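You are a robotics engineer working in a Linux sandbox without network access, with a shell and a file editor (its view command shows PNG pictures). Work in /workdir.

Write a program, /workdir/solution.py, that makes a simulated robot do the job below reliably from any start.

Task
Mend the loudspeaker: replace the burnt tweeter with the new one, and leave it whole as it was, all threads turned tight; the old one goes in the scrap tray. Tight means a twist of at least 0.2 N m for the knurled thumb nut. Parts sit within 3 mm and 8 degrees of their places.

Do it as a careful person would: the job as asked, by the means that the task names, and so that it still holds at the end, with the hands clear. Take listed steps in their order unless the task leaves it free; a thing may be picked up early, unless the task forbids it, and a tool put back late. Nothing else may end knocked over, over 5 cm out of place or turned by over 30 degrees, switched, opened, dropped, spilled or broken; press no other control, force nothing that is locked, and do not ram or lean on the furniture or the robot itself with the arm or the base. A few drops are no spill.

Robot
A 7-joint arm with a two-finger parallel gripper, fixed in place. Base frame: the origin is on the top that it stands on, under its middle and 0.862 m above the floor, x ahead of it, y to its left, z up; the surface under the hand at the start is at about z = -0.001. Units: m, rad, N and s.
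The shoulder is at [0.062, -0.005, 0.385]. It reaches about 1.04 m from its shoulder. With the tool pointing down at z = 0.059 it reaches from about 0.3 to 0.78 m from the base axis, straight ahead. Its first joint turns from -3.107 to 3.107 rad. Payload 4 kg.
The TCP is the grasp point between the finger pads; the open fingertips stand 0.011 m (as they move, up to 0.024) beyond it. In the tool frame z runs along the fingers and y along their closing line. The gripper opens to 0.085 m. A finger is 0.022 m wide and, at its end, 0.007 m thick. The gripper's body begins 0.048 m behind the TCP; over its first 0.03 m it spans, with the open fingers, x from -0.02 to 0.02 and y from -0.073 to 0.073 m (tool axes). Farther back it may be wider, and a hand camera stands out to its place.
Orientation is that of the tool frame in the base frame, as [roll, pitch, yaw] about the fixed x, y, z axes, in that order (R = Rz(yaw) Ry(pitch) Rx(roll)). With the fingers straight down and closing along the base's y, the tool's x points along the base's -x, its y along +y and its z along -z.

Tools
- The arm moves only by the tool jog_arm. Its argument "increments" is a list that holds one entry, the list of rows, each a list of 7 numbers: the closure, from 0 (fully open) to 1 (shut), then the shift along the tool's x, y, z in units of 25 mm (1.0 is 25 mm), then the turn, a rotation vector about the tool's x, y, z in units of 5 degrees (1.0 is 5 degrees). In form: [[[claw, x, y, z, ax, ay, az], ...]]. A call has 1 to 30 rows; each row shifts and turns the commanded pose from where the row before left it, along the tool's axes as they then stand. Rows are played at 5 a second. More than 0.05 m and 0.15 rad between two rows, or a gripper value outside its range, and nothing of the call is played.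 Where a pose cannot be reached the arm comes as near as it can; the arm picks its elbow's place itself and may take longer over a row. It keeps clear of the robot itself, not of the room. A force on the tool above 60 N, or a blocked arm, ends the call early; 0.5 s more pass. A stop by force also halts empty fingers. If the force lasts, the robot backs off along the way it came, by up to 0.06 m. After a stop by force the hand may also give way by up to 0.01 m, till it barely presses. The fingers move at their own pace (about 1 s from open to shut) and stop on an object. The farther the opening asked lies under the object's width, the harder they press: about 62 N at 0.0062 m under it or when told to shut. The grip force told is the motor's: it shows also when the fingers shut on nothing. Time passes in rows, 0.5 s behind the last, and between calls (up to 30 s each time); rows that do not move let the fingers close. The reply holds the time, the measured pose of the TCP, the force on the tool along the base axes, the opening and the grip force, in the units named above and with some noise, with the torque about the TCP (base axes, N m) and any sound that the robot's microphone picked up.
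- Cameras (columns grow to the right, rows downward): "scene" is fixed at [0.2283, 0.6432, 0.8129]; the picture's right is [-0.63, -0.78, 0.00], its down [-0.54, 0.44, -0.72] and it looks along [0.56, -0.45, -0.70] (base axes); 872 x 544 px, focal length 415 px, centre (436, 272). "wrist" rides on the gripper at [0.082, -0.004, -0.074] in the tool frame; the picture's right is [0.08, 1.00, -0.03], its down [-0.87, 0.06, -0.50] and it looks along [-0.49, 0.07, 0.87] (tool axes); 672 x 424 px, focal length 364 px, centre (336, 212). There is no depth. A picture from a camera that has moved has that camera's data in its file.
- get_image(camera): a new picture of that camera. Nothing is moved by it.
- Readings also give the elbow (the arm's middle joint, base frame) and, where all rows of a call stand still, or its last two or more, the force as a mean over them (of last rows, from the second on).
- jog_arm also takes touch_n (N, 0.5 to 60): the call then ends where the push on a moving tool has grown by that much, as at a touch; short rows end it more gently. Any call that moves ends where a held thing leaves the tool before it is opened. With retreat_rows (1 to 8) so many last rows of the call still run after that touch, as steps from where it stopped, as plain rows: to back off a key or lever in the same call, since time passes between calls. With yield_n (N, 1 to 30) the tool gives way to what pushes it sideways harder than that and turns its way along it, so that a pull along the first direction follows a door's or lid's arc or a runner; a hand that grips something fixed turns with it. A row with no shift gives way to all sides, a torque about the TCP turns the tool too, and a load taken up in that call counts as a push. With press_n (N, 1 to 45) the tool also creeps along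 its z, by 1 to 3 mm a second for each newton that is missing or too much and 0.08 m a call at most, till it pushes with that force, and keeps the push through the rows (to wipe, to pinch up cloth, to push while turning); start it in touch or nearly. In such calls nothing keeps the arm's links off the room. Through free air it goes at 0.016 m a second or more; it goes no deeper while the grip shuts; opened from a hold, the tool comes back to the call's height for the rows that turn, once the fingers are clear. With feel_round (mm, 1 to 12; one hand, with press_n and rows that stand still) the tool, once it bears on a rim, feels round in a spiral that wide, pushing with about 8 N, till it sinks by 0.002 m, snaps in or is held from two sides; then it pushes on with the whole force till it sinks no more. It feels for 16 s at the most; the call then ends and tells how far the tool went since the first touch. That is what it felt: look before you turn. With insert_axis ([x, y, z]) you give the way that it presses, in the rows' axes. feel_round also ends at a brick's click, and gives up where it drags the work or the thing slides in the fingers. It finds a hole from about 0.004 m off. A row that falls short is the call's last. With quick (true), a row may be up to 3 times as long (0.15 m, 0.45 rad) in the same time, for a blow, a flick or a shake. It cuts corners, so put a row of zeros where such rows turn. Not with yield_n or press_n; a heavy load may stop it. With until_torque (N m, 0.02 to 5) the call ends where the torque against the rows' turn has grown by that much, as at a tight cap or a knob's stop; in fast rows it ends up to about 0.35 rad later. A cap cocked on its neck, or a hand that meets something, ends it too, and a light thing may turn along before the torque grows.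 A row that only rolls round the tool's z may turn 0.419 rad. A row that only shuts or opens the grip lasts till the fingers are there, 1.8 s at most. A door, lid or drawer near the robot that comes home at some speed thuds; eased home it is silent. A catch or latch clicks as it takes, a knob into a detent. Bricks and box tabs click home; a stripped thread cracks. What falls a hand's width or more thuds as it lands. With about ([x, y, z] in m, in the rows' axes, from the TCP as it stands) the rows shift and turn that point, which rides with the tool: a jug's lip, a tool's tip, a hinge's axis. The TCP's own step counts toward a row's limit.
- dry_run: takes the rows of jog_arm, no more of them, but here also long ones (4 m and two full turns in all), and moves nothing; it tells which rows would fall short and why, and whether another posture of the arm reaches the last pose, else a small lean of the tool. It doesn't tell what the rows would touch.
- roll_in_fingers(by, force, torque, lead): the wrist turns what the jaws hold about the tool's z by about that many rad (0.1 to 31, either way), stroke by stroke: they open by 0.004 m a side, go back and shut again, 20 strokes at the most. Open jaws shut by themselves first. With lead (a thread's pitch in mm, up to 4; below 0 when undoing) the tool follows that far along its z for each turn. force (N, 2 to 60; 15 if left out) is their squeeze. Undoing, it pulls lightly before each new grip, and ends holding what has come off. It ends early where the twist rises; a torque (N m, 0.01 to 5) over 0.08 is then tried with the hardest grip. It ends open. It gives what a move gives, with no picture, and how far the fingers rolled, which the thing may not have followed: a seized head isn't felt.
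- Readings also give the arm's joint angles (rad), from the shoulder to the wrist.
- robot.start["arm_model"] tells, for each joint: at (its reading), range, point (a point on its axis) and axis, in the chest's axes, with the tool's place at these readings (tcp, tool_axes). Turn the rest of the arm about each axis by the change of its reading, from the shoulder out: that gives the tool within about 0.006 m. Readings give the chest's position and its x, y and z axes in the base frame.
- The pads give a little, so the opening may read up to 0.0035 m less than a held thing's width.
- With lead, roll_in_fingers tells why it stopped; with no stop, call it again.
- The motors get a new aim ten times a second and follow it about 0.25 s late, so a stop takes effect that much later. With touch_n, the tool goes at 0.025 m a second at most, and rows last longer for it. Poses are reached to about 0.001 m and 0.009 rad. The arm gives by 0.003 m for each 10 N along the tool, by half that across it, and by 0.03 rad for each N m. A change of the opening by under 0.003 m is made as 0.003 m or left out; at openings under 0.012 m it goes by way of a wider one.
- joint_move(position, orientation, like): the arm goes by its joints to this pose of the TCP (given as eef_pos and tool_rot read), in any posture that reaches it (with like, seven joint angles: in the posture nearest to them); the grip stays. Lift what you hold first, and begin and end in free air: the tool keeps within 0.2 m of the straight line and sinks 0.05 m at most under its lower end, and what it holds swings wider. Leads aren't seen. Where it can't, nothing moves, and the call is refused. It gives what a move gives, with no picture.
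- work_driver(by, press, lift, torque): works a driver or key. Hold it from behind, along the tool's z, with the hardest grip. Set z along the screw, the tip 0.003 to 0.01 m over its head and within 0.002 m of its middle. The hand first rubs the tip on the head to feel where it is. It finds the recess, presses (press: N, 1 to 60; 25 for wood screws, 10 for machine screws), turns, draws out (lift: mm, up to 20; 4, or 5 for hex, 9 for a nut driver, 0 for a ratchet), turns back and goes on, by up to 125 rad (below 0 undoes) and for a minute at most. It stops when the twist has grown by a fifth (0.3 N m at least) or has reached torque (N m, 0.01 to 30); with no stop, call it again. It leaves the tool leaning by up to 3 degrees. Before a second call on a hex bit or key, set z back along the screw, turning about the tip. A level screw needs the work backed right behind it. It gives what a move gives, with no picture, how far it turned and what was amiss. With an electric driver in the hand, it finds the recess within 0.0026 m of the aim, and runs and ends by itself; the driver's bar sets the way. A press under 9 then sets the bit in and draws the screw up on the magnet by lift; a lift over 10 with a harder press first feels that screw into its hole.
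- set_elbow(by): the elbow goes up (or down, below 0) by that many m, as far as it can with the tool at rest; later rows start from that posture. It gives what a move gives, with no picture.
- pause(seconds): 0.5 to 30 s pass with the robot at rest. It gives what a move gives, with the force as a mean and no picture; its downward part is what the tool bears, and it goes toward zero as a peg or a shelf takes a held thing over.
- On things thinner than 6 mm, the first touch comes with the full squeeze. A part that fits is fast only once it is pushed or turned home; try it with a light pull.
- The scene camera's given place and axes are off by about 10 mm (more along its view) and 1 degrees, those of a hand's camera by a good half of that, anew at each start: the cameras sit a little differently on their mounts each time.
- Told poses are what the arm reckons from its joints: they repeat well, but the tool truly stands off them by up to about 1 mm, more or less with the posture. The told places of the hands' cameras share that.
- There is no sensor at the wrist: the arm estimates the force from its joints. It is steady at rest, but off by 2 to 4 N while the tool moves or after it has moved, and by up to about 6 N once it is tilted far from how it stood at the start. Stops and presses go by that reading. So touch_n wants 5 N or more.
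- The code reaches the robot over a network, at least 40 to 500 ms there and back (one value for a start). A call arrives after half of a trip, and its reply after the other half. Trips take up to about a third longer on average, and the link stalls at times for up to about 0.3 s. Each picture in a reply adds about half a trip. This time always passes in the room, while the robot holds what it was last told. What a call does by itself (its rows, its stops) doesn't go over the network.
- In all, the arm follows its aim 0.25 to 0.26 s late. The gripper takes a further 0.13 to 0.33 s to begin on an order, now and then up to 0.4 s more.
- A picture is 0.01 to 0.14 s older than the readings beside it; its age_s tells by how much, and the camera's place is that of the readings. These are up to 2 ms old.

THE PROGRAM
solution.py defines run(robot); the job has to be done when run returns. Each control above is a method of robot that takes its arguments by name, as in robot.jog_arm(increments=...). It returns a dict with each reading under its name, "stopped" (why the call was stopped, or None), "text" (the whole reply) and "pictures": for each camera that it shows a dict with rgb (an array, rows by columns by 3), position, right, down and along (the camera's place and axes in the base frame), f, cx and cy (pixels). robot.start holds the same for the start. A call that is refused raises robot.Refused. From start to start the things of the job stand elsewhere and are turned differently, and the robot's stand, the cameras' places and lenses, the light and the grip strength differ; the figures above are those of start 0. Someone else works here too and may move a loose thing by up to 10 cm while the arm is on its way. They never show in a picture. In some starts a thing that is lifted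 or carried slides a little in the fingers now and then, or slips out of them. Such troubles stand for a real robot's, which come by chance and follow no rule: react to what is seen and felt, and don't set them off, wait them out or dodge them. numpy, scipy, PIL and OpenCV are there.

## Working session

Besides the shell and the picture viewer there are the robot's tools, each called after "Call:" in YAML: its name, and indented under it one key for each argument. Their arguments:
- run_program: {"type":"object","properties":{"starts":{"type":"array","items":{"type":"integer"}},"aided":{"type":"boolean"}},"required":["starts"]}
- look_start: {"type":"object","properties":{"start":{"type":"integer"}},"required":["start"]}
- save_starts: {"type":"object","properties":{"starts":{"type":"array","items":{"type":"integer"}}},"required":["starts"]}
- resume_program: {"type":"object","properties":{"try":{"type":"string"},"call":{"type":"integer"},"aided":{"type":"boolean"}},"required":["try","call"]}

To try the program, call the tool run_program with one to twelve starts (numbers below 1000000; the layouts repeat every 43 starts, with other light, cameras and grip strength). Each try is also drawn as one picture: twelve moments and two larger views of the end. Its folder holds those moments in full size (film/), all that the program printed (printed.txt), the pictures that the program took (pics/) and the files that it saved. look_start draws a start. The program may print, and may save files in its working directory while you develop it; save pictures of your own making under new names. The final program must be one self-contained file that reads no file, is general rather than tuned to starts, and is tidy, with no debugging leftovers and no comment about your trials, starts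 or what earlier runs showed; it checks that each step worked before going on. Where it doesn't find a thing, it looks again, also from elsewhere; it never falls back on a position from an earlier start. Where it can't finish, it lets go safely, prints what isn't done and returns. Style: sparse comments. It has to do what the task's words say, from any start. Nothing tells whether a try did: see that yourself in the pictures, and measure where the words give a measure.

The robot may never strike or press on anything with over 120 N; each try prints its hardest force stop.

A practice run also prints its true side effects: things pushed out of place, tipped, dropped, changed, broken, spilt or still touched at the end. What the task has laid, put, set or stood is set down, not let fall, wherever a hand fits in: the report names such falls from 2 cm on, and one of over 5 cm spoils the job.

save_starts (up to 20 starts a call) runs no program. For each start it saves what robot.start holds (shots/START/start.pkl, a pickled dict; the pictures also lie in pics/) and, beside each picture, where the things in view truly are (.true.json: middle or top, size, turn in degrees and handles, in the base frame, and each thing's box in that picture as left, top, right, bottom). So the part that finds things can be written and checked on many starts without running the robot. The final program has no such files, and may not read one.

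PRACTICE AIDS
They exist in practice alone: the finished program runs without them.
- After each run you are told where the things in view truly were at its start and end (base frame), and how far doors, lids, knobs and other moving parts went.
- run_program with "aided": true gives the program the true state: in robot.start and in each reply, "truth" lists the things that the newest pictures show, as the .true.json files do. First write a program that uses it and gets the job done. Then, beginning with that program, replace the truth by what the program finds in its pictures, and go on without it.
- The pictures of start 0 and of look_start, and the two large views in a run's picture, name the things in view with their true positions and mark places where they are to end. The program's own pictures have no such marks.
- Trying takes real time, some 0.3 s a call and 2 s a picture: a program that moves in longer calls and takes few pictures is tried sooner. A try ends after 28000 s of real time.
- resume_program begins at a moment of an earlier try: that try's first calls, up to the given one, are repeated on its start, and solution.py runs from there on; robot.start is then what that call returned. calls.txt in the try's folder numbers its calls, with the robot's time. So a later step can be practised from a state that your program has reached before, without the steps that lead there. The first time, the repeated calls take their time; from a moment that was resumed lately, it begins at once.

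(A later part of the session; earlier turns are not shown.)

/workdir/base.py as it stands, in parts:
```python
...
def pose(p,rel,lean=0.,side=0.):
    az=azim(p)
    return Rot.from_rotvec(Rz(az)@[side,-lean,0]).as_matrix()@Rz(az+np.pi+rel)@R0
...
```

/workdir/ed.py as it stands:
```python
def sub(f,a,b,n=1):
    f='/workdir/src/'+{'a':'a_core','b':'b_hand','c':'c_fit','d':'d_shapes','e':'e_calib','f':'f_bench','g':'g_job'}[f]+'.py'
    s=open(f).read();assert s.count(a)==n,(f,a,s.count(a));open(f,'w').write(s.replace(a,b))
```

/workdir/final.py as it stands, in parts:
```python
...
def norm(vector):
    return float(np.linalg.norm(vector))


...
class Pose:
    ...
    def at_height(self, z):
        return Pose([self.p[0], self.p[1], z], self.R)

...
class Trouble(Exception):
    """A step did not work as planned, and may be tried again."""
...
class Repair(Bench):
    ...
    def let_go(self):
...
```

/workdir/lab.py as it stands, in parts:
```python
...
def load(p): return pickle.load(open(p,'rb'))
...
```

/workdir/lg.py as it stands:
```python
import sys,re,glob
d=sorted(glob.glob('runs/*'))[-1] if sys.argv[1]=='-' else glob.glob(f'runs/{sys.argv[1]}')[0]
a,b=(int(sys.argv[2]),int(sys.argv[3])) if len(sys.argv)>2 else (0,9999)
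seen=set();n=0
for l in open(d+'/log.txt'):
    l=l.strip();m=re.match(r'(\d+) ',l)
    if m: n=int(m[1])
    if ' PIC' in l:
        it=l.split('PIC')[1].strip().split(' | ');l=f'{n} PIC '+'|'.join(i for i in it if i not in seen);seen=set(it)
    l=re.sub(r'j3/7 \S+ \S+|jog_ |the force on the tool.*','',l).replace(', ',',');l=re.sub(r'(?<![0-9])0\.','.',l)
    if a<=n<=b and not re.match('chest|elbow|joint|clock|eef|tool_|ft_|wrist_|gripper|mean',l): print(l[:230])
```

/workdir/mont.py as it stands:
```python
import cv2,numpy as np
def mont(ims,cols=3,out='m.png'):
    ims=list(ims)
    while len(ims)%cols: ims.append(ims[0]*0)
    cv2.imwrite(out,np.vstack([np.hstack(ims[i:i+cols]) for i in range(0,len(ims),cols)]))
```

Call:
run_program:
  starts: [109,110,111,112,113,114,115,116,117,118,119,120]
  aided: true

```text
start 109: the program ran to its end; ended at 1042 s after 694 calls; force stops 0; side effects: none; picture: runs/028_start109/film.png
truly, at the start (base frame, m): bookshelf loudspeaker cabinet middle [0.153, 0.524, 0.072], turned 66.0 degrees; new tweeter middle [0.201, 0.802, 0.024], turned -61.0 degrees; tweeter clamp bracket middle [0.183, 0.589, 0.123], turned 66.0 degrees; knurled thumb nut middle [0.229, 0.568, 0.135], turned 123.0 degrees; knurled thumb nut middle [0.136, 0.61, 0.134], turned 66.0 degrees; burnt tweeter middle [0.183, 0.589, 0.119], turned 66.0 degrees; scrap tray top [0.039, 0.315, 0.01], turned 88.0 degrees; carbon record brush middle [-0.065, 0.47, 0.017], turned -81.0 degrees; remote track three key middle [-0.112, 0.375, 0.017], slid to -0.0 (shut 0.0, open 0.002); loudspeaker leaflet middle [-0.287, 0.581, 0.154], turned 75.0 degrees; remote track six key middle [-0.11, 0.348, 0.017], slid to -0.0 (shut 0.0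, open 0.002); velvet record pad middle [-0.167, 0.507, 0.017], turned -132.0 degrees; remote control middle [-0.129, 0.365, 0.006], turned 5.0 degrees; scrap tray middle [0.039, 0.315, 0.019], turned 88.0 degrees; compact disc middle [-0.07, 0.628, -0.003], turned 137.0 degrees; repair board middle [0.162, 0.515, 0.001], turned 75.0 degrees
truly, at the end (base frame, m): bookshelf loudspeaker cabinet middle [0.157, 0.525, 0.072], turned 65.0 degrees; new tweeter middle [0.187, 0.589, 0.119], turned -63.0 degrees; tweeter clamp bracket middle [0.187, 0.59, 0.123], turned 65.0 degrees; knurled thumb nut middle [0.233, 0.567, 0.134], turned -23.0 degrees; knurled thumb nut middle [0.141, 0.61, 0.134], turned -118.0 degrees; burnt tweeter middle [0.039, 0.315, 0.028], turned 108.0 degrees; scrap tray top [0.04, 0.315, 0.01], turned 88.0 degrees; repair board middle [0.163, 0.516, 0.001], turned 75.0 degrees; carbon record brush middle [-0.065, 0.47, 0.017], turned -81.0 degrees; scrap tray middle [0.04, 0.315, 0.019], turned 88.0 degrees; compact disc middle [-0.07, 0.628, -0.003], turned 137.0 degrees; power valve middle [-0.02, 0.79, 0.03], turned -156.0 degrees; remote stop key middle [-0.117, 0.429, 0.017], slid to -0.0 (shut 0.0, open 0.002); power valve middle [0.078, 0.887, 0.03], turned 161.0 degrees; remote next key middle [-0.115, 0.402, 0.017], slid to -0.0 (shut 0.0, open 0.002); power valve middle [-0.011, 0.841, 0.03], turned 170.0 degrees
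truly, parts that move: remote track three key slides from 0 (shut) to 2 (open) mm: -0 at the start, -0 to -0 on the way, -0 at the end; remote track six key slides from 0 (shut) to 2 (open) mm: -0 at the start, -0 to -0 on the way, -0 at the end; remote stop key slides from 0 (shut) to 2 (open) mm: -0 at the start, -0 to -0 on the way, -0 at the end; remote next key slides from 0 (shut) to 2 (open) mm: -0 at the start, -0 to -0 on the way, -0 at the end; remote pause key slides from 0 (shut) to 2 (open) mm: -0 at the start, -0 to -0 on the way, -0 at the end; remote play key slides from 0 (shut) to 2 (open) mm: -0 at the start, -0 to -0 on the way, -0 at the end; remote open key slides from 0 (shut) to 2 (open) mm: -0 at the start, -0 to -0 on the way, -0 at the end; valve tester test key slides from 0 (shut) to 2 (open) mm: -0 at the start, -0 to -0 on the way, -0 at the end
The new tweeter is fitted, the thumb nuts are tight, and the burnt tweeter is in the tray.

start 110: the program ran to its end; ended at 1472 s after 842 calls; force stops 0; side effects: none; picture: runs/028_start110/film.png
truly, at the start (base frame, m): bookshelf loudspeaker cabinet middle [0.048, -0.58, 0.069], turned -76.0 degrees; new tweeter middle [0.159, -0.817, 0.022], turned -27.0 degrees; tweeter clamp bracket middle [0.063, -0.644, 0.118], turned -76.0 degrees; knurled thumb nut middle [0.017, -0.655, 0.128], turned -76.0 degrees; knurled thumb nut middle [0.109, -0.632, 0.129], turned 85.0 degrees; burnt tweeter middle [0.063, -0.644, 0.114], turned -76.0 degrees; scrap tray top [0.081, -0.313, 0.009], turned 93.0 degrees
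truly, at the end (base frame, m): bookshelf loudspeaker cabinet middle [0.05, -0.58, 0.069], turned -76.0 degrees; new tweeter middle [0.066, -0.644, 0.114], turned -33.0 degrees; tweeter clamp bracket middle [0.066, -0.644, 0.117], turned -77.0 degrees; knurled thumb nut middle [0.019, -0.655, 0.128], turned 1.0 degrees; knurled thumb nut middle [0.111, -0.633, 0.128], turned -9.0 degrees; repair board middle [0.057, -0.552, 0.0], turned -84.0 degrees; power valve middle [0.233, -0.699, 0.028], turned 51.0 degrees; carbon record brush middle [0.259, -0.494, 0.014], turned 133.0 degrees; compact disc middle [0.281, -0.633, -0.004], turned 24.0 degrees; remote stop key middle [0.271, -0.393, 0.017], slid to -0.0 (shut 0.0, open 0.002); scrap tray middle [0.082, -0.313, 0.017], turned 93.0 degrees; power valve middle [0.302, -0.797, 0.028], turned -30.0 degrees; remote pause key middle [0.289, -0.395, 0.017], slid to -0.0 (shut 0.0, open 0.002); power valve middle [0.253, -0.848, 0.028], turned 37.0 degrees; remote next key middle [0.274, -0.366, 0.017], slid to -0.0 (shut 0.0, open 0.002); remote open key middle [0.306, -0.397, 0.017], slid to -0.0 (shut 0.0, open 0.002)
truly, parts that move: work bench middle drawer slides from 0 (shut) to 373 (open) mm: 0 at the start, 0 to 0 on the way, 0 at the end; remote stop key slides from 0 (shut) to 2 (open) mm: -0 at the start, -0 to -0 on the way, -0 at the end; remote pause key slides from 0 (shut) to 2 (open) mm: -0 at the start, -0 to -0 on the way, -0 at the end; remote next key slides from 0 (shut) to 2 (open) mm: -0 at the start, -0 to -0 on the way, -0 at the end; remote open key slides from 0 (shut) to 2 (open) mm: -0 at the start, -0 to -0 on the way, -0 at the end; remote play key slides from 0 (shut) to 2 (open)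 mm: -0 at the start, -0 to -0 on the way, -0 at the end; remote track three key slides from 0 (shut) to 2 (open) mm: -0 at the start, -0 to -0 on the way, -0 at the end; remote track six key slides from 0 (shut) to 2 (open) mm: -0 at the start, -0 to -0 on the way, -0 at the end
The new tweeter is fitted, the thumb nuts are tight, and the burnt tweeter is in the tray.

start 111: the program ran to its end; ended at 952 s after 655 calls; force stops 0; side effects: none; picture: runs/028_start111/film.png
truly, at the start (base frame, m): bookshelf loudspeaker cabinet middle [0.588, 0.049, 0.071], turned 176.0 degrees; new tweeter middle [0.407, 0.067, 0.021], turned -39.0 degrees; tweeter clamp bracket middle [0.528, 0.054, 0.123], turned 176.0 degrees; knurled thumb nut middle [0.531, 0.097, 0.135], turned 96.0 degrees; knurled thumb nut middle [0.525, 0.01, 0.133], turned 176.0 degrees; burnt tweeter middle [0.528, 0.054, 0.118], turned 176.0 degrees; scrap tray top [0.841, 0.066, 0.007], turned -170.0 degrees; valve tester test key middle [0.242, -0.272, 0.067], slid to -0.0 (shut 0.0, open 0.002); valve tester middle [0.257, -0.314, 0.061], turned -172.0 degrees; power valve middle [0.4, -0.161, 0.023], turned -60.0 degrees; power valve middle [0.334, -0.172, 0.023], turned -70.0 degrees; valve tester cord middle [0.473, -0.431, 0.011]
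truly, at the end (base frame, m): bookshelf loudspeaker cabinet middle [0.589, 0.05, 0.071], turned 175.0 degrees; new tweeter middle [0.529, 0.054, 0.118], turned -147.0 degrees; tweeter clamp bracket middle [0.528, 0.055, 0.122], turned 175.0 degrees; knurled thumb nut middle [0.532, 0.098, 0.133], turned 132.0 degrees; knurled thumb nut middle [0.525, 0.011, 0.134], turned -105.0 degrees; burnt tweeter middle [0.841, 0.065, 0.025], turned 145.0 degrees; scrap tray top [0.842, 0.065, 0.007], turned -170.0 degrees; power valve middle [0.526, -0.133, 0.023], turned -81.0 degrees; power valve middle [0.4, -0.161, 0.023], turned -60.0 degrees; repair board middle [0.622, 0.067, -0.002], turned -172.0 degrees; power valve middle [0.334, -0.172, 0.023], turned -70.0 degrees; compact disc middle [0.619, -0.169, -0.006], turned -124.0 degrees; carbon record brush middle [0.727, -0.087, 0.007], turned 10.0 degrees; work bench middle drawer middle [0.573, -0.019, -0.13], slid to 0.0 (shut 0.0, open 0.344); valve tester test key middle [0.242, -0.272, 0.067], slid to -0.0 (shut 0.0, open 0.002); remote pause key middle [0.76, -0.157, 0.013], slid to -0.0 (shut 0.0, open 0.002)
truly, parts that move: valve tester test key slides from 0 (shut) to 2 (open) mm: -0 at the start, -0 to -0 on the way, -0 at the end; remote stop key slides from 0 (shut) to 2 (open) mm: -0 at the start, -0 to -0 on the way, -0 at the end; remote next key slides from 0 (shut) to 2 (open) mm: -0 at the start, -0 to -0 on the way, -0 at the end; remote track three key slides from 0 (shut) to 2 (open) mm: -0 at the start, -0 to -0 on the way, -0 at the end; remote pause key slides from 0 (shut) to 2 (open) mm: -0 at the start, -0 to -0 on the way, -0 at the end; remote track six key slides from 0 (shut) to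 2 (open) mm: -0 at the start, -0 to -0 on the way, -0 at the end; work bench middle drawer slides from 0 (shut) to 344 (open) mm: 0 at the start, 0 to 0 on the way, 0 at the end; remote play key slides from 0 (shut) to 2 (open) mm: -0 at the start, -0 to -0 on the way, -0 at the end
The new tweeter is fitted, the thumb nuts are tight, and the burnt tweeter is in the tray.

start 112: the program ran to its end; ended at 890 s after 598 calls; force stops 0; side effects: none; picture: runs/028_start112/film.png
truly, at the start (base frame, m): bookshelf loudspeaker cabinet middle [0.536, 0.074, 0.067], turned -178.0 degrees; new tweeter middle [0.322, -0.056, 0.02], turned 27.0 degrees; tweeter clamp bracket middle [0.462, 0.072, 0.117], turned -178.0 degrees; knurled thumb nut middle [0.46, 0.125, 0.128], turned -176.0 degrees; knurled thumb nut middle [0.464, 0.019, 0.127], turned -178.0 degrees; burnt tweeter middle [0.462, 0.072, 0.113], turned -178.0 degrees; scrap tray top [0.779, 0.036, 0.006], turned 14.0 degrees; power valve middle [0.412, -0.205, 0.026], turned -74.0 degrees; power valve middle [0.373, -0.157, 0.026], turned -133.0 degrees; compact disc middle [0.504, -0.175, -0.006], turned -133.0 degrees; carbon record brush middle [0.711, -0.107, 0.011], turned 8.0 degrees; loudspeaker leaflet middle [0.655, -0.371, 0.149], turned -175.0 degrees; repair board middle [0.57, 0.063, -0.002], turned -177.0 degrees; remote stop key middle [0.753, -0.168, 0.013], slid to -0.0 (shut 0.0, open 0.002); power valve middle [0.275, -0.112, 0.026], turned -36.0 degrees; remote pause key middle [0.761, -0.184, 0.013], slid to -0.0 (shut 0.0, open 0.002)
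truly, at the end (base frame, m): bookshelf loudspeaker cabinet middle [0.537, 0.075, 0.067], turned -178.0 degrees; new tweeter middle [0.463, 0.073, 0.113], turned 45.0 degrees; tweeter clamp bracket middle [0.462, 0.073, 0.116], turned -178.0 degrees; knurled thumb nut middle [0.462, 0.126, 0.127], turned -66.0 degrees; knurled thumb nut middle [0.465, 0.02, 0.127], turned 19.0 degrees; burnt tweeter middle [0.78, 0.034, 0.024], turned 178.0 degrees; scrap tray top [0.78, 0.036, 0.006], turned 14.0 degrees; repair board middle [0.571, 0.063, -0.002], turned -177.0 degrees; power valve middle [0.275, -0.112, 0.026], turned -36.0 degrees; power valve middle [0.373, -0.157, 0.026], turned -133.0 degrees; power valve middle [0.412, -0.205, 0.026], turned -74.0 degrees; compact disc middle [0.504, -0.175, -0.006], turned -133.0 degrees; carbon record brush middle [0.711, -0.107, 0.011], turned 8.0 degrees; work bench middle drawer middle [0.527, -0.033, -0.143], slid to 0.0 (shut 0.0, open 0.379)
truly, parts that move: remote stop key slides from 0 (shut) to 2 (open) mm: -0 at the start, -0 to -0 on the way, -0 at the end; remote pause key slides from 0 (shut) to 2 (open) mm: -0 at the start, -0 to -0 on the way, -0 at the end; work bench middle drawer slides from 0 (shut) to 379 (open) mm: 0 at the start, 0 to 0 on the way, 0 at the end; valve tester test key slides from 0 (shut) to 2 (open) mm: -0 at the start, -0 to -0 on the way, -0 at the end; remote track six key slides from 0 (shut) to 2 (open) mm: -0 at the start, -0 to -0 on the way, -0 at the end; remote track three key slides from 0 (shut) to 2 (open) mm: -0 at the start, -0 to -0 on the way, -0 at the end; remote next key slides from 0 (shut) to 2 (open) mm: -0 at the start, -0 to -0 on the way, -0 at the end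; remote track five key slides from 0 (shut) to 2 (open) mm: -0 at the start, -0 to -0 on the way, -0 at the end
The new tweeter is fitted, the thumb nuts are tight, and the burnt tweeter is in the tray.

start 113: the program ran to its end; ended at 1223 s after 820 calls; force stops 0; side effects: none; picture: runs/028_start113/film.png
truly, at the start (base frame, m): bookshelf loudspeaker cabinet middle [0.671, 0.004, 0.073], turned 158.0 degrees; new tweeter middle [0.482, -0.041, 0.025], turned -73.0 degrees; tweeter clamp bracket middle [0.604, 0.03, 0.123], turned 158.0 degrees; knurled thumb nut middle [0.623, 0.078, 0.133], turned 158.0 degrees; knurled thumb nut middle [0.585, -0.018, 0.134], turned 38.0 degrees; burnt tweeter middle [0.604, 0.03, 0.119], turned 158.0 degrees; scrap tray top [0.895, -0.039, 0.012], turned -159.0 degrees; power valve middle [0.368, -0.147, 0.031], turned -68.0 degrees; power valve middle [0.517, -0.211, 0.031], turned -70.0 degrees; power valve middle [0.391, -0.236, 0.031], turned -96.0 degrees; valve tester test key middle [0.205, -0.288, 0.079], slid to -0.0 (shut 0.0, open 0.002)
truly, at the end (base frame, m): bookshelf loudspeaker cabinet middle [0.669, 0.007, 0.073], turned 157.0 degrees; new tweeter middle [0.603, 0.035, 0.119], turned 58.0 degrees; tweeter clamp bracket middle [0.602, 0.035, 0.122], turned 157.0 degrees; knurled thumb nut middle [0.623, 0.083, 0.133], turned -119.0 degrees; knurled thumb nut middle [0.583, -0.013, 0.133], turned -61.0 degrees; burnt tweeter middle [0.9, -0.055, 0.03], turned 179.0 degrees; scrap tray top [0.895, -0.038, 0.012], turned -159.0 degrees; repair board middle [0.679, 0.003, 0.003], turned 177.0 degrees; power valve middle [0.517, -0.211, 0.031], turned -70.0 degrees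; power valve middle [0.368, -0.147, 0.031], turned -68.0 degrees; carbon record brush middle [0.732, -0.2, 0.014], turned -9.0 degrees; power valve middle [0.391, -0.236, 0.031], turned -96.0 degrees; compact disc middle [0.597, -0.25, 0.0], turned -91.0 degrees; work bench middle drawer middle [0.611, -0.085, -0.135], slid to 0.0 (shut 0.0, open 0.374); scrap tray middle [0.895, -0.038, 0.02], turned -159.0 degrees
truly, parts that move: valve tester test key slides from 0 (shut) to 2 (open) mm: -0 at the start, -0 to -0 on the way, -0 at the end; remote stop key slides from 0 (shut) to 2 (open) mm: -0 at the start, -0 to -0 on the way, -0 at the end; remote next key slides from 0 (shut) to 2 (open) mm: -0 at the start, -0 to -0 on the way, -0 at the end; remote pause key slides from 0 (shut) to 2 (open) mm: -0 at the start, -0 to -0 on the way, -0 at the end; remote track three key slides from 0 (shut) to 2 (open) mm: -0 at the start, -0 to -0 on the way, -0 at the end; remote track six key slides from 0 (shut) to 2 (open) mm: -0 at the start, -0 to -0 on the way, -0 at the end; remote play key slides from 0 (shut) to 2 (open) mm: -0 at the start, -0 to -0 on the way, -0 at the end; work bench middle drawer slides from 0 (shut) to 374 (open) mm: 0 at the start, 0 to 0 on the way, 0 at the end
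The new tweeter is fitted, the thumb nuts are tight, and the burnt tweeter is in the tray.

start 114: the program ran to its end; ended at 1185 s after 706 calls; force stops 0; side effects: none; picture: runs/028_start114/film.png
truly, at the start (base frame, m): bookshelf loudspeaker cabinet middle [0.284, 0.51, 0.07], turned 60.0 degrees; new tweeter middle [0.202, 0.628, 0.018], turned 57.0 degrees; tweeter clamp bracket middle [0.321, 0.575, 0.124], turned 60.0 degrees; knurled thumb nut middle [0.368, 0.548, 0.136], turned 60.0 degrees; knurled thumb nut middle [0.274, 0.602, 0.136], turned 60.0 degrees; burnt tweeter middle [0.321, 0.575, 0.12], turned 60.0 degrees; scrap tray top [0.109, 0.348, 0.003], turned -178.0 degrees; record washer suction lips middle [-0.218, 0.415, 0.175], slid to -0.0 (shut 0.0, open 0.003); record washer suction arm middle [-0.281, 0.458, 0.185], turned to 0.0 degrees (shut 0.0, open 54.0); record washer suction switch middle [-0.092, 0.271, 0.076], turned to -0.0 degrees (shut 0.0, open 36.0); record middle [-0.339, 0.251, 0.168], turned 145.0 degrees; record washer platter middle [-0.339, 0.251, 0.159], turned to 0.0 degrees (shut 0.0, open 360.0); record washer motor switch middle [-0.145, 0.194, 0.076], turned to -0.0 degrees (shut 0.0, open 36.0); remote track seven key middle [-0.056, 0.424, 0.011], slid to -0.0 (shut 0.0, open 0.002); remote track eight key middle [-0.04, 0.42, 0.011], slid to -0.0 (shut 0.0, open 0.002); remote track four key middle [-0.05, 0.449, 0.011], slid to -0.0 (shut 0.0, open 0.002)
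truly, at the end (base frame, m): bookshelf loudspeaker cabinet middle [0.283, 0.506, 0.07], turned 60.0 degrees; new tweeter middle [0.321, 0.571, 0.12], turned -12.0 degrees; tweeter clamp bracket middle [0.321, 0.572, 0.124], turned 60.0 degrees; knurled thumb nut middle [0.367, 0.543, 0.135], turned -59.0 degrees; knurled thumb nut middle [0.275, 0.597, 0.136], turned 100.0 degrees; burnt tweeter middle [0.107, 0.348, 0.022], turned 101.0 degrees; scrap tray top [0.109, 0.347, 0.003], turned -178.0 degrees; repair board middle [0.27, 0.508, -0.005], turned 54.0 degrees; carbon record brush middle [0.086, 0.555, 0.009], turned -135.0 degrees; power valve middle [0.226, 0.754, 0.023], turned -156.0 degrees; scrap tray middle [0.109, 0.347, 0.011], turned -178.0 degrees; compact disc middle [0.099, 0.697, -0.009], turned 151.0 degrees; power valve middle [0.235, 0.813, 0.023], turned 106.0 degrees; remote stop key middle [0.003, 0.516, 0.011], slid to -0.0 (shut 0.0, open 0.002); remote next key middle [-0.004, 0.491, 0.011], slid to -0.0 (shut 0.0, open 0.002); remote pause key middle [-0.014, 0.52, 0.011], slid to -0.0 (shut 0.0, open 0.002)
truly, parts that move: record washer suction lips slides from 0 (shut) to 3 (open) mm: -0 at the start, -0 to -0 on the way, -0 at the end; record washer suction arm turns from 0 (shut) to 54 (open) degrees: 0 at the start, 0 to 0 on the way, 0 at the end; record washer suction switch turns from 0 (shut) to 36 (open) degrees: -0 at the start, -0 to -0 on the way, -0 at the end; record washer platter turns from 0 (shut) to 360 (open) degrees: 0 at the start, 0 to 0 on the way, 0 at the end; record washer motor switch turns from 0 (shut) to 36 (open) degrees: -0 at the start, -0 to -0 on the way, -0 at the end; remote track seven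 key slides from 0 (shut) to 2 (open) mm: -0 at the start, -0 to -0 on the way, -0 at the end; remote track eight key slides from 0 (shut) to 2 (open) mm: -0 at the start, -0 to -0 on the way, -0 at the end; remote track four key slides from 0 (shut) to 2 (open) mm: -0 at the start, -0 to -0 on the way, -0 at the end
The new tweeter is fitted, the thumb nuts are tight, and the burnt tweeter is in the tray.

start 115: the program ran to its end; ended at 1073 s after 648 calls; force stops 0; side effects: none; picture: runs/028_start115/film.png
truly, at the start (base frame, m): bookshelf loudspeaker cabinet middle [0.59, -0.126, 0.075], turned 166.0 degrees; new tweeter middle [0.331, -0.141, 0.025], turned -39.0 degrees; tweeter clamp bracket middle [0.522, -0.109, 0.126], turned 166.0 degrees; knurled thumb nut middle [0.535, -0.061, 0.137], turned 166.0 degrees; knurled thumb nut middle [0.51, -0.158, 0.138], turned -116.0 degrees; burnt tweeter middle [0.522, -0.109, 0.122], turned 166.0 degrees; scrap tray top [0.787, -0.252, 0.011], turned -102.0 degrees
truly, at the end (base frame, m): bookshelf loudspeaker cabinet middle [0.587, -0.125, 0.075], turned 166.0 degrees; new tweeter middle [0.52, -0.108, 0.122], turned -9.0 degrees; tweeter clamp bracket middle [0.519, -0.108, 0.126], turned 165.0 degrees; knurled thumb nut middle [0.532, -0.059, 0.137], turned -51.0 degrees; knurled thumb nut middle [0.507, -0.156, 0.137], turned 10.0 degrees; burnt tweeter middle [0.786, -0.253, 0.029], turned 161.0 degrees; scrap tray top [0.786, -0.252, 0.011], turned -102.0 degrees; repair board middle [0.597, -0.152, 0.003], turned 168.0 degrees; power valve middle [0.4, -0.306, 0.028], turned -153.0 degrees; power valve middle [0.334, -0.293, 0.028], turned -147.0 degrees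; compact disc middle [0.502, -0.318, -0.001], turned -102.0 degrees; carbon record brush middle [0.606, -0.326, 0.016], turned 4.0 degrees
truly, parts that move: remote stop key slides from 0 (shut) to 2 (open) mm: -0 at the start, -0 to -0 on the way, -0 at the end; remote next key slides from 0 (shut) to 2 (open) mm: -0 at the start, -0 to -0 on the way, -0 at the end; remote track three key slides from 0 (shut) to 2 (open) mm: -0 at the start, -0 to -0 on the way, -0 at the end; remote pause key slides from 0 (shut) to 2 (open) mm: -0 at the start, -0 to -0 on the way, -0 at the end; work bench middle drawer slides from 0 (shut) to 341 (open) mm: 0 at the start, 0 to 0 on the way, 0 at the end; remote play key slides from 0 (shut) to 2 (open) mm: -0 at the start, -0 to -0 on the way, -0 at the end; remote track six key slides from 0 (shut) to 2 (open) mm: -0 at the start, -0 to -0 on the way, -0 at the end; remote track eight key slides from 0 (shut) to 2 (open) mm: -0 at the start, -0 to -0 on the way, -0 at the end
The new tweeter is fitted, the thumb nuts are tight, and the burnt tweeter is in the tray.

start 116: the program ran to its end; ended at 1197 s after 883 calls; force stops 0; side effects: none; picture: runs/028_start116/film.png
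truly, at the start (base frame, m): bookshelf loudspeaker cabinet middle [0.642, 0.004, 0.066], turned -169.0 degrees; new tweeter middle [0.443, 0.006, 0.023], turned -26.0 degrees; tweeter clamp bracket middle [0.578, -0.009, 0.112], turned -169.0 degrees; knurled thumb nut middle [0.569, 0.037, 0.122], turned -10.0 degrees; knurled thumb nut middle [0.588, -0.055, 0.122], turned -174.0 degrees; burnt tweeter middle [0.578, -0.009, 0.108], turned -169.0 degrees; scrap tray top [0.9, -0.012, 0.011], turned 29.0 degrees; power valve middle [0.4, -0.171, 0.028], turned -39.0 degrees; repair board middle [0.675, 0.021, 0.003], turned -179.0 degrees; power valve middle [0.538, -0.168, 0.028], turned -126.0 degrees
truly, at the end (base frame, m): bookshelf loudspeaker cabinet middle [0.639, 0.001, 0.066], turned -170.0 degrees; new tweeter middle [0.575, -0.011, 0.108], turned 98.0 degrees; tweeter clamp bracket middle [0.574, -0.011, 0.111], turned -170.0 degrees; knurled thumb nut middle [0.566, 0.036, 0.121], turned -57.0 degrees; knurled thumb nut middle [0.583, -0.057, 0.121], turned 152.0 degrees; burnt tweeter middle [0.9, -0.014, 0.027], turned -122.0 degrees; scrap tray top [0.901, -0.013, 0.011], turned 29.0 degrees; power valve middle [0.538, -0.168, 0.028], turned -126.0 degrees; power valve middle [0.478, -0.182, 0.028], turned -58.0 degrees; power valve middle [0.4, -0.171, 0.028], turned -39.0 degrees; repair board middle [0.676, 0.021, 0.003], turned -179.0 degrees; compact disc middle [0.611, -0.203, -0.001], turned -59.0 degrees; carbon record brush middle [0.737, -0.158, 0.015], turned 9.0 degrees; valve tester test key middle [0.261, -0.266, 0.071], slid to -0.0 (shut 0.0, open 0.002); work bench middle drawer middle [0.618, -0.057, -0.124], slid to 0.0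 (shut 0.0, open 0.341); velvet record pad middle [0.756, -0.256, 0.015], turned -14.0 degrees
truly, parts that move: remote stop key slides from 0 (shut) to 2 (open) mm: -0 at the start, -0 to -0 on the way, -0 at the end; remote next key slides from 0 (shut) to 2 (open) mm: -0 at the start, -0 to -0 on the way, -0 at the end; remote pause key slides from 0 (shut) to 2 (open) mm: -0 at the start, -0 to -0 on the way, -0 at the end; remote track three key slides from 0 (shut) to 2 (open) mm: -0 at the start, -0 to -0 on the way, -0 at the end; work bench middle drawer slides from 0 (shut) to 341 (open) mm: 0 at the start, 0 to 0 on the way, 0 at the end; valve tester test key slides from 0 (shut) to 2 (open) mm: -0 at the start, -0 to -0 on the way, -0 at the end; work bench right drawer slides from 0 (shut) to 341 (open) mm: 0 at the start, 0 to 0 on the way, 0 at the end; record washer suction lips slides from 0 (shut) to 3 (open) mm: -0 at the start, -0 to -0 on the way, -0 at the end
The new tweeter is fitted, the thumb nuts are tight, and the burnt tweeter is in the tray.

start 117: the program ran to its end; ended at 1088 s after 716 calls; force stops 0; side effects: none; picture: runs/028_start117/film.png
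truly, at the start (base frame, m): bookshelf loudspeaker cabinet middle [0.113, -0.526, 0.077], turned 100.0 degrees; new tweeter middle [0.053, -0.242, 0.025], turned -94.0 degrees; tweeter clamp bracket middle [0.101, -0.454, 0.131], turned 100.0 degrees; knurled thumb nut middle [0.152, -0.445, 0.143], turned 100.0 degrees; knurled thumb nut middle [0.049, -0.463, 0.144], turned 81.0 degrees; burnt tweeter middle [0.101, -0.454, 0.127], turned 100.0 degrees; scrap tray top [0.07, -0.777, 0.01], turned -88.0 degrees; repair board middle [0.121, -0.536, 0.002], turned 95.0 degrees; power valve middle [-0.08, -0.38, 0.03], turned -161.0 degrees
truly, at the end (base frame, m): bookshelf loudspeaker cabinet middle [0.109, -0.524, 0.077], turned 100.0 degrees; new tweeter middle [0.096, -0.452, 0.127], turned -88.0 degrees; tweeter clamp bracket middle [0.096, -0.451, 0.131], turned 100.0 degrees; knurled thumb nut middle [0.148, -0.443, 0.143], turned 65.0 degrees; knurled thumb nut middle [0.045, -0.461, 0.143], turned 118.0 degrees; burnt tweeter middle [0.067, -0.777, 0.03], turned 96.0 degrees; scrap tray top [0.069, -0.776, 0.01], turned -88.0 degrees; power valve middle [-0.08, -0.38, 0.03], turned -161.0 degrees; repair board middle [0.12, -0.535, 0.002], turned 95.0 degrees; power valve middle [-0.091, -0.251, 0.03], turned 178.0 degrees; power valve middle [-0.125, -0.301, 0.03], turned 161.0 degrees; compact disc middle [-0.139, -0.483, -0.002], turned -180.0 degrees; carbon record brush middle [-0.066, -0.608, 0.013], turned -80.0 degrees
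truly, parts that move: remote stop key slides from 0 (shut) to 2 (open) mm: -0 at the start, -0 to -0 on the way, -0 at the end; remote next key slides from 0 (shut) to 2 (open) mm: -0 at the start, -0 to -0 on the way, -0 at the end; remote track three key slides from 0 (shut) to 2 (open) mm: -0 at the start, -0 to -0 on the way, -0 at the end; remote pause key slides from 0 (shut) to 2 (open) mm: -0 at the start, -0 to -0 on the way, -0 at the end; valve tester test key slides from 0 (shut) to 2 (open) mm: -0 at the start, -0 to -0 on the way, -0 at the end; valve tester power switch turns from 0 (shut) to 36 (open) degrees: -0 at the start, -0 to -0 on the way, -0 at the end; remote track six key slides from 0 (shut) to 2 (open) mm: -0 at the start, -0 to -0 on the way, -0 at the end; remote track two key slides from 0 (shut) to 2 (open) mm: -0 at the start, -0 to -0 on the way, -0 at the end
The new tweeter is fitted, the thumb nuts are tight, and the burnt tweeter is in the tray.

start 118: the program ran to its end; ended at 915 s after 691 calls; force stops 0; side effects: none; picture: runs/028_start118/film.png
truly, at the start (base frame, m): bookshelf loudspeaker cabinet middle [0.55, -0.09, 0.069], turned 165.0 degrees; new tweeter middle [0.363, -0.013, 0.021], turned -132.0 degrees; tweeter clamp bracket middle [0.485, -0.073, 0.119], turned 165.0 degrees; knurled thumb nut middle [0.497, -0.026, 0.131], turned 16.0 degrees; knurled thumb nut middle [0.472, -0.12, 0.131], turned -74.0 degrees; burnt tweeter middle [0.485, -0.073, 0.115], turned 165.0 degrees; scrap tray top [0.817, -0.17, 0.007], turned -18.0 degrees; repair board middle [0.583, -0.084, -0.002], turned 170.0 degrees
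truly, at the end (base frame, m): bookshelf loudspeaker cabinet middle [0.55, -0.089, 0.069], turned 165.0 degrees; new tweeter middle [0.485, -0.071, 0.115], turned 104.0 degrees; tweeter clamp bracket middle [0.484, -0.07, 0.119], turned 164.0 degrees; knurled thumb nut middle [0.498, -0.024, 0.13], turned 162.0 degrees; knurled thumb nut middle [0.472, -0.117, 0.13], turned 103.0 degrees; burnt tweeter middle [0.816, -0.169, 0.025], turned 132.0 degrees; scrap tray top [0.817, -0.17, 0.007], turned -18.0 degrees; power valve middle [0.36, -0.239, 0.024], turned -86.0 degrees; repair board middle [0.583, -0.083, -0.002], turned 170.0 degrees; power valve middle [0.305, -0.253, 0.024], turned -44.0 degrees; compact disc middle [0.459, -0.282, -0.006], turned -76.0 degrees; carbon record brush middle [0.607, -0.277, 0.011], turned 3.0 degrees
truly, parts that move: remote stop key slides from 0 (shut) to 2 (open) mm: -0 at the start, -0 to -0 on the way, -0 at the end; remote next key slides from 0 (shut) to 2 (open) mm: -0 at the start, -0 to -0 on the way, -0 at the end; remote track three key slides from 0 (shut) to 2 (open) mm: -0 at the start, -0 to -0 on the way, -0 at the end; remote pause key slides from 0 (shut) to 2 (open) mm: -0 at the start, -0 to -0 on the way, -0 at the end; remote play key slides from 0 (shut) to 2 (open) mm: -0 at the start, -0 to -0 on the way, -0 at the end; remote open key slides from 0 (shut) to 2 (open) mm: -0 at the start, -0 to -0 on the way, -0 at the end; record washer suction lips slides from 0 (shut) to 3 (open) mm: -0 at the start, -0 to -0 on the way, -0 at the end; record washer suction arm turns from 0 (shut) to 54 (open) degrees: 0 at the start, 0 to 0 on the way, 0 at the end
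The new tweeter is fitted, the thumb nuts are tight, and the burnt tweeter is in the tray.

start 119: the program ran to its end; ended at 975 s after 659 calls; force stops 0; side effects: none; picture: runs/028_start119/film.png
truly, at the start (base frame, m): bookshelf loudspeaker cabinet middle [0.577, -0.03, 0.069], turned 159.0 degrees; new tweeter middle [0.342, -0.035, 0.021], turned 16.0 degrees; tweeter clamp bracket middle [0.512, -0.005, 0.118], turned 159.0 degrees; knurled thumb nut middle [0.53, 0.042, 0.129], turned 159.0 degrees; knurled thumb nut middle [0.494, -0.052, 0.129], turned -113.0 degrees; burnt tweeter middle [0.512, -0.005, 0.114], turned 159.0 degrees; scrap tray top [0.807, -0.097, 0.007], turned 74.0 degrees
truly, at the end (base frame, m): bookshelf loudspeaker cabinet middle [0.577, -0.031, 0.069], turned 159.0 degrees; new tweeter middle [0.511, -0.006, 0.114], turned 74.0 degrees; tweeter clamp bracket middle [0.511, -0.006, 0.118], turned 158.0 degrees; knurled thumb nut middle [0.53, 0.041, 0.129], turned 58.0 degrees; knurled thumb nut middle [0.494, -0.052, 0.129], turned -164.0 degrees; burnt tweeter middle [0.807, -0.099, 0.025], turned 153.0 degrees; scrap tray top [0.807, -0.097, 0.007], turned 74.0 degrees; repair board middle [0.581, -0.045, -0.001], turned 174.0 degrees; power valve middle [0.352, -0.253, 0.025], turned -98.0 degrees; compact disc middle [0.475, -0.263, -0.005], turned -134.0 degrees; carbon record brush middle [0.616, -0.249, 0.011], turned 9.0 degrees
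truly, parts that move: remote stop key slides from 0 (shut) to 2 (open) mm: -0 at the start, -0 to -0 on the way, -0 at the end; remote next key slides from 0 (shut) to 2 (open) mm: -0 at the start, -0 to -0 on the way, -0 at the end; remote track three key slides from 0 (shut) to 2 (open) mm: -0 at the start, -0 to -0 on the way, -0 at the end; remote pause key slides from 0 (shut) to 2 (open) mm: -0 at the start, -0 to -0 on the way, -0 at the end; remote track six key slides from 0 (shut) to 2 (open) mm: -0 at the start, -0 to -0 on the way, -0 at the end; remote play key slides from 0 (shut) to 2 (open) mm: -0 at the start, -0 to -0 on the way, -0 at the end; work bench middle drawer slides from 0 (shut) to 351 (open) mm: 0 at the start, 0 to 0 on the way, 0 at the end; remote open key slides from 0 (shut) to 2 (open) mm: -0 at the start, -0 to -0 on the way, -0 at the end
The new tweeter is fitted, the thumb nuts are tight, and the burnt tweeter is in the tray.

start 120: the program ran to its end; ended at 1112 s after 695 calls; force stops 0; side effects: none; picture: runs/028_start120/film.png
truly, at the start (base frame, m): bookshelf loudspeaker cabinet middle [0.365, 0.376, 0.073], turned -159.0 degrees; new tweeter middle [0.204, 0.245, 0.023], turned -10.0 degrees; tweeter clamp bracket middle [0.3, 0.351, 0.125], turned -159.0 degrees; knurled thumb nut middle [0.282, 0.398, 0.137], turned -84.0 degrees; knurled thumb nut middle [0.318, 0.304, 0.137], turned 18.0 degrees; burnt tweeter middle [0.3, 0.351, 0.121], turned -159.0 degrees; scrap tray top [0.58, 0.466, 0.008], turned 172.0 degrees; repair board middle [0.373, 0.364, -0.001], turned -141.0 degrees; carbon record brush middle [0.57, 0.275, 0.01], turned 52.0 degrees; scrap tray middle [0.58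, 0.466, 0.016], turned 172.0 degrees; remote stop key middle [0.628, 0.263, 0.015], slid to -0.0 (shut 0.0, open 0.002); remote next key middle [0.643, 0.287, 0.015], slid to -0.0 (shut 0.0, open 0.002)
truly, at the end (base frame, m): bookshelf loudspeaker cabinet middle [0.365, 0.376, 0.073], turned -159.0 degrees; new tweeter middle [0.299, 0.351, 0.121], turned -94.0 degrees; tweeter clamp bracket middle [0.299, 0.35, 0.124], turned -159.0 degrees; knurled thumb nut middle [0.282, 0.398, 0.136], turned 157.0 degrees; knurled thumb nut middle [0.318, 0.304, 0.136], turned -143.0 degrees; burnt tweeter middle [0.581, 0.466, 0.026], turned -171.0 degrees; scrap tray top [0.581, 0.466, 0.008], turned 172.0 degrees; repair board middle [0.373, 0.364, -0.001], turned -141.0 degrees; power valve middle [0.367, 0.098, 0.027], turned 6.0 degrees; compact disc middle [0.488, 0.132, -0.005], turned -101.0 degrees; carbon record brush middle [0.57, 0.275, 0.01], turned 52.0 degrees; work bench middle drawer middle [0.371, 0.25, -0.14], slid to 0.0 (shut 0.0, open 0.375)
truly, parts that move: remote stop key slides from 0 (shut) to 2 (open) mm: -0 at the start, -0 to -0 on the way, -0 at the end; remote next key slides from 0 (shut) to 2 (open) mm: -0 at the start, -0 to -0 on the way, -0 at the end; remote track three key slides from 0 (shut) to 2 (open) mm: -0 at the start, -0 to -0 on the way, -0 at the end; remote pause key slides from 0 (shut) to 2 (open) mm: -0 at the start, -0 to -0 on the way, -0 at the end; remote track six key slides from 0 (shut) to 2 (open) mm: -0 at the start, -0 to -0 on the way, -0 at the end; work bench middle drawer slides from 0 (shut) to 375 (open) mm: 0 at the start, 0 to 0 on the way, 0 at the end; valve tester test key slides from 0 (shut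) to 2 (open) mm: -0 at the start, -0 to -0 on the way, -0 at the end; remote track five key slides from 0 (shut) to 2 (open) mm: -0 at the start, -0 to -0 on the way, -0 at the end
The new tweeter is fitted, the thumb nuts are tight, and the burnt tweeter is in the tray.
```

```bash
cd /workdir && sed -i "s/if 'out of reach' in l:/if 'out of reach' in l and ' set_ ' not in l:/; s/'TROUBLE|SLID'/'TROUBLE|SLID|DRAG'/" sm.py && python3 sm.py 028; python3 lg.py 028_start110 | grep -o "burnt \[[^]]*\] [-0-9]* [0-9]*" | tail -1
```

```text
== 109 1042s 694c F81 j1.5/2.1 [end] put -0.8 -1.1 1.3 1.1 -0.9 -1.2 -0.3 0.2 | pull 2.9 0.0 3.4 | tw 1:35/3 0:39/6 1:39/19 0:40/54 1:40/46 0:40/63 1:40/69
    141:cabinq0.1; 145:cabinq0.0
== 110 1472s 842c F43 j1.5/2.3 [end] put -1.1 -0.9 -0.7 0.4 -0.8 -0.9 0.7 0.7 | pull 0.0 0.0 2.8 3.3 | tw 0:39/5 1:39/5 0:44/20 1:44/38 0:45/43 1:45/38 0:47/43
== 111 952s 655c F98 j1.4/1.8 [end] put 0.3 0.7 -0.5 0.7 -0.3 -1.1 -0.2 -0.2 | pull 2.8 3.3 | tw 1:30/-3 0:35/3 1:35/8 0:37/42 1:36/46 0:38/60 1:37/60
== 112 890s 598c F88 j1.3/2.1 [end] put 0.6 0.9 -0.7 0.5 -0.6 -1.4 -0.5 -0.4 | pull 3.2 3.3 | tw 0:30/12 1:30/6 0:35/10 1:34/35 0:35/55 1:34/46 0:36/81
== 113 1223s 820c F70 j1.6/2.0 [end] put -1.0 0.1 -0.7 -0.1 -0.9 -2.0 1.0 0.9 | pull 0.0 0.0 3.7 2.2 | tw 1:39/9 0:44/5 1:44/11 0:46/39 1:45/41 0:46/65 1:46/48
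    186:SLID full 0.006 0.0198; 188:SLID full -0.0068 -0.0193; 200:new tq0.56; 244:cabinq0.65; 248:cabinq0.64; 295:feel; 336:cabinq0.73; 488:cabinq0.72; 762:cabinq0.74
== 114 1185s 706c F58 j1.5/2.2 [end] put 0.6 -0.2 -0.0 0.0 0.1 -0.1 0.7 -0.5 -0.8 0.1 0.2 | pull 2.9 2.8 | tw 1:30/-6 0:35/-0 1:35/-1 0:39/49 1:37/41 0:40/85 1:37/47
    141:thumb nut is not where it was set down; 157:thumb nut is not where it was set down; 174:thumb nut is not where it was set down; 231:new tq0.65; 705:brackq0.72
== 115 1073s 648c F67 j1.6/2.3 [end] put 0.0 -0.7 -1.0 0.2 -0.5 -0.9 0.4 0.5 | pull 0.0 2.9 3.4 | tw 0:35/3 1:35/3 0:39/11 1:39/26 0:40/45 1:40/67 0:40/51
== 116 1197s 883c F86 j1.4/2.0 [end] put -0.8 -0.0 -1.4 0.2 -0.3 1.0 -0.8 -1.2 1.2 1.0 | pull 3.1 0.0 2.7 | tw 0:44/7 1:44/1 0:48/18 1:47/35 0:49/54 1:47/46 0:49/81
    91:thumb nut is not where it was set down; 170:thumb nut is not where it was set down; 226:new tq0.61; 307:thumbq0.74; 882:thumbq0.73
== 117 1088s 716c F56 j1.6/1.9 [end] put 0.2 -1.1 -0.5 -0.0 0.1 -1.2 0.9 1.1 | pull 0.0 3.2 2.8 | tw 1:35/3 0:39/-0 1:39/1 0:43/48 1:41/46 0:43/80 1:41/51
    86:SLID 0.0029 -0.001
== 118 915s 691c F50 j1.5/2.1 [end] put 0.2 0.3 -0.2 2.3 -1.2 -0.5 -0.3 -0.3 | pull 3.0 3.0 | tw 0:30/-1 1:30/2 0:35/5 1:35/34 0:36/32 1:36/28 0:38/31
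== 119 975s 659c F51 j1.3/2.1 [end] put -0.2 0.2 -0.6 0.4 -0.3 -1.1 0.5 0.5 | pull 3.3 3.1 | tw 1:30/4 0:35/3 1:35/7 0:39/3 1:39/35 0:40/D 1:41/30
    151:SLID -0.0026 0.0006; 180:new tq0.63
== 120 1112s 695c F78 j1.4/2.1 [end] put -0.2 0.1 -0.0 0.8 -0.1 -1.0 0.2 0.5 | pull 3.0 2.8 | tw 1:35/5 0:39/4 1:39/20 0:40/D 1:40/46 0:40/D 1:41/57
    169:SLID -0.0063 -0.0001; 177:burntq0.74
burnt [.083,-.313,.026] -80 0
```

```bash
cd /workdir && python3 lg.py 028_start114 134 158 | cut -c1-170 | grep -v "^14[4-9]\|grip \|RESYNC"; python3 lg.py 028_start116 85 91 | cut -c1-170; python3 - <<'E'
import pickle,cv2,numpy as np,glob
from mont import mont
ims=[]
for d,a,b in (('028_start114',134,141),('028_start116',84,91)):
    for n in range(a,b+1):
        try: p=pickle.load(open(f'runs/{d}/p{n:03d}.pkl','rb'))
        except: continue
        ims.append(cv2.resize((255*(p['pictures']['wrist']['rgb'][...,::-1]/255)**.6).astype(np.uint8),(500,315)))
mont(ims,2)
E
```

```text
134 317.0 21  [.2381,.5553,.1741] F [1.8,.7,1.0] Tz -.07 w .028 56.9 
135 PIC tweet [.32,.576,.124] 60 0|knurl [.239,.556,.156] 4 0|burnt [.32,.576,.12] 60 0|scrap [.109,.349,.003] -178 |scrap [.109,.349,.011] -178 0
inhand thumb nut [-.128,.084,1.247] [-.1,1.8,.] .95 .98 ERR -.8 -.7 -1.1
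track cabinet moved [-.194,-.04,.001] .2 q .91 ERR -.6 -1.0 -.5 yaw .5
136 320.0 7 touch=12 [.2386,.556,.1474] F [1.4,-.1,1.3] Tz .01 w .028 56.8 
137 321.0 1 touch=12 [.2383,.5547,.149] F [.3,-.8,.3] Tz -.01 w .028 56.9 
138 323.1 7 touch=5 [.2383,.5546,.1422] F [.0,-.3,2.0] Tz .0 w .028 56.2  stopped in row 7: 
put thumb nut [-.219,-.393,-.2]
139 324.6 1  [.2383,.5547,.1421] F [.28,.39,1.51] Tz -.03 w .0428 .1 
140 326.4 5  [.2385,.5549,.1876] F [1.1,-.7,-1.6] Tz -.09 w .0428 .0 
141 PIC knurl [.245,.552,.124] 6 0
track thumb nut moved [6.5,-3.3,.] -.0 q .75 ERR -.2 -.7 -.8
TROUBLE the thumb nut is not where it was set down
142 328.2 1  [.2386,.5548,.187] F [1.13,-.7,-1.69] Tz -.09 w .0527 .1 
143 329.4 2  [.2382,.5547,.2011] F [.9,.4,-1.1] Tz -.06 w .0527 .1 
track thumb nut moved [6.4,-3.3,.] .0 q .79 ERR -.3 -.7 -.8
150 342.5 7 touch=12 [.2455,.5514,.1688] F [.7,-.7,-.5] Tz -.17 w .028 56.3 
151 343.8 2  [.2388,.5558,.1744] F [2.2,-.9,-.8] Tz -.17 w .028 56.7 
152 PIC knurl [.239,.556,.156] 6 0
inhand thumb nut [-.363,-.137,.212] [-.1,2.1,.] .98 .95 ERR -.3 -.6 -.6
track cabinet moved [.255,.193,.001] -.01 q .93 ERR -.3 -.8 -.5 yaw .5
153 346.6 7 touch=12 [.2388,.556,.1481] F [.5,-.1,1.4] Tz -.04 w .028 56.6 
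154 348.7 7 touch=5 [.2388,.5559,.1422] F [.4,-.3,1.1] Tz -.06 w .028 57.5  stopped in row 7: 
put thumb nut [-.085,.274,-.001]
155 350.1 1  [.2388,.556,.1421] F [.56,-.12,.78] Tz -.05 w .0428 .1 
156 351.9 5  [.2393,.5559,.1876] F [.8,.1,-.8] Tz -.11 w .0428 .1 
157 PIC knurl [.232,.559,.124] 7 0
track thumb nut moved [-7.3,2.6,.] .0 q .84 ERR -.6 -1.0 -.8
TROUBLE the thumb nut is not where it was set down
158 353.7 1  [.2393,.5556,.1865] F [.3,-.5,-.46] Tz -.11 w .0527 .0 
85 163.1 21  [.6164,.0523,.1637] F [-.4,-.5,.6] Tz .18 w .0248 84.7 
86 PIC knurl [.617,.053,.145] -76 0
inhand thumb nut [-.793,.228,.925] [.119,.744,-.001] 1.00 1.00 ERR -.6 -.7 -1.4
track cabinet moved [-.25,.174,.] -.01 q 1.00 ERR .0 -.0 .2 yaw .4
87 165.4 7 touch=12 [.6165,.0532,.1376] F [.3,.0,1.1] Tz .11 w .0248 84.4 
88 167.4 7 touch=5 [.6166,.0529,.1306] F [.1,.3,.5] Tz .34 w .0248 84.3  stopped in row 7: 
put thumb nut [.148,-.018,-.842]
89 168.7 1  [.6166,.0529,.1306] F [.32,.66,.49] Tz .31 w .0392 .0 
90 170.3 5  [.6168,.0525,.1758] F [-.2,-.4,-.4] Tz -.17 w .0392 .1 
91 PIC knurl [.616,.06,.112] -75 0
track thumb nut moved [-1.2,7.4,.] .0 q .84 ERR -.6 .3 -.6
TROUBLE the thumb nut is not where it was set down
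```

View /workdir/m.png

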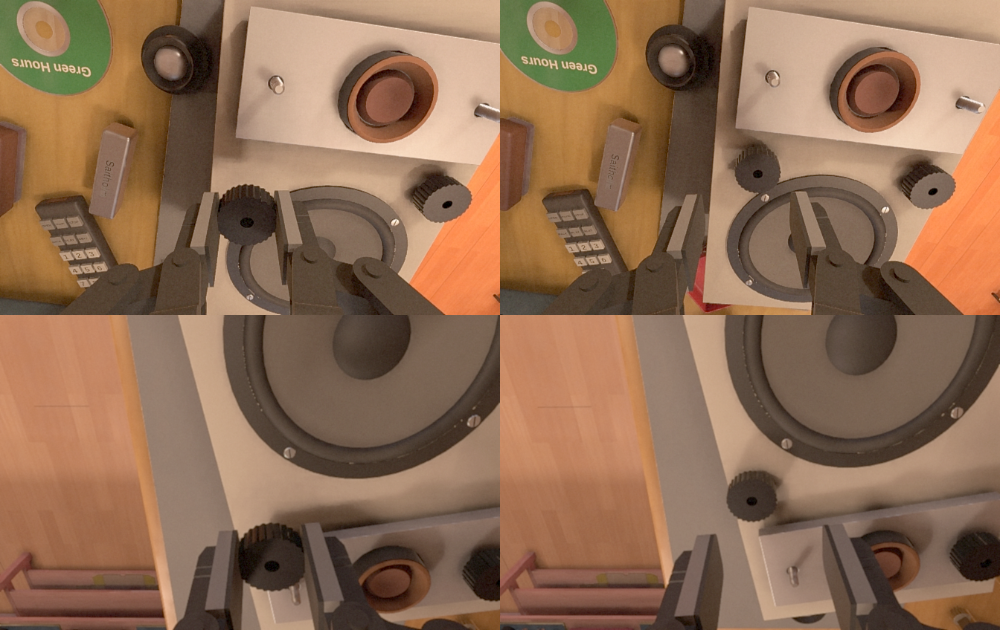

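```bash
cd /workdir && python3 - <<'E'
from ed import sub
sub('g','''    def let_go(self):''','''    def let_go(self, leeway):''')
sub('g','''        if not pose or norm((pose.p - part.pose.p)[:2]) > 0.004:
            raise Trouble(f"the {part.name} is not where it was set down")
''','''        if not pose or norm((pose.p - part.pose.p)[:2]) > leeway:
            raise Trouble(f"the {part.name} is not where it was set down")
        part.pose = pose.at_height(part.pose.p[2])
''')
sub('g','''            self.let_go()''','''            self.let_go(0.004 if rim else 0.01)''')
E
python3 build.py && cp final.py solution.py && python3 -c "import solution" && grep -n "truth\|open(\|[^.]log(\|pickle\|Spy\|STEPS" solution.py; python3 -m pyflakes solution.py 2>&1 | head -3; echo built
```

```text
1330 lines; long: []
python3.13: No module named pyflakes
built
```

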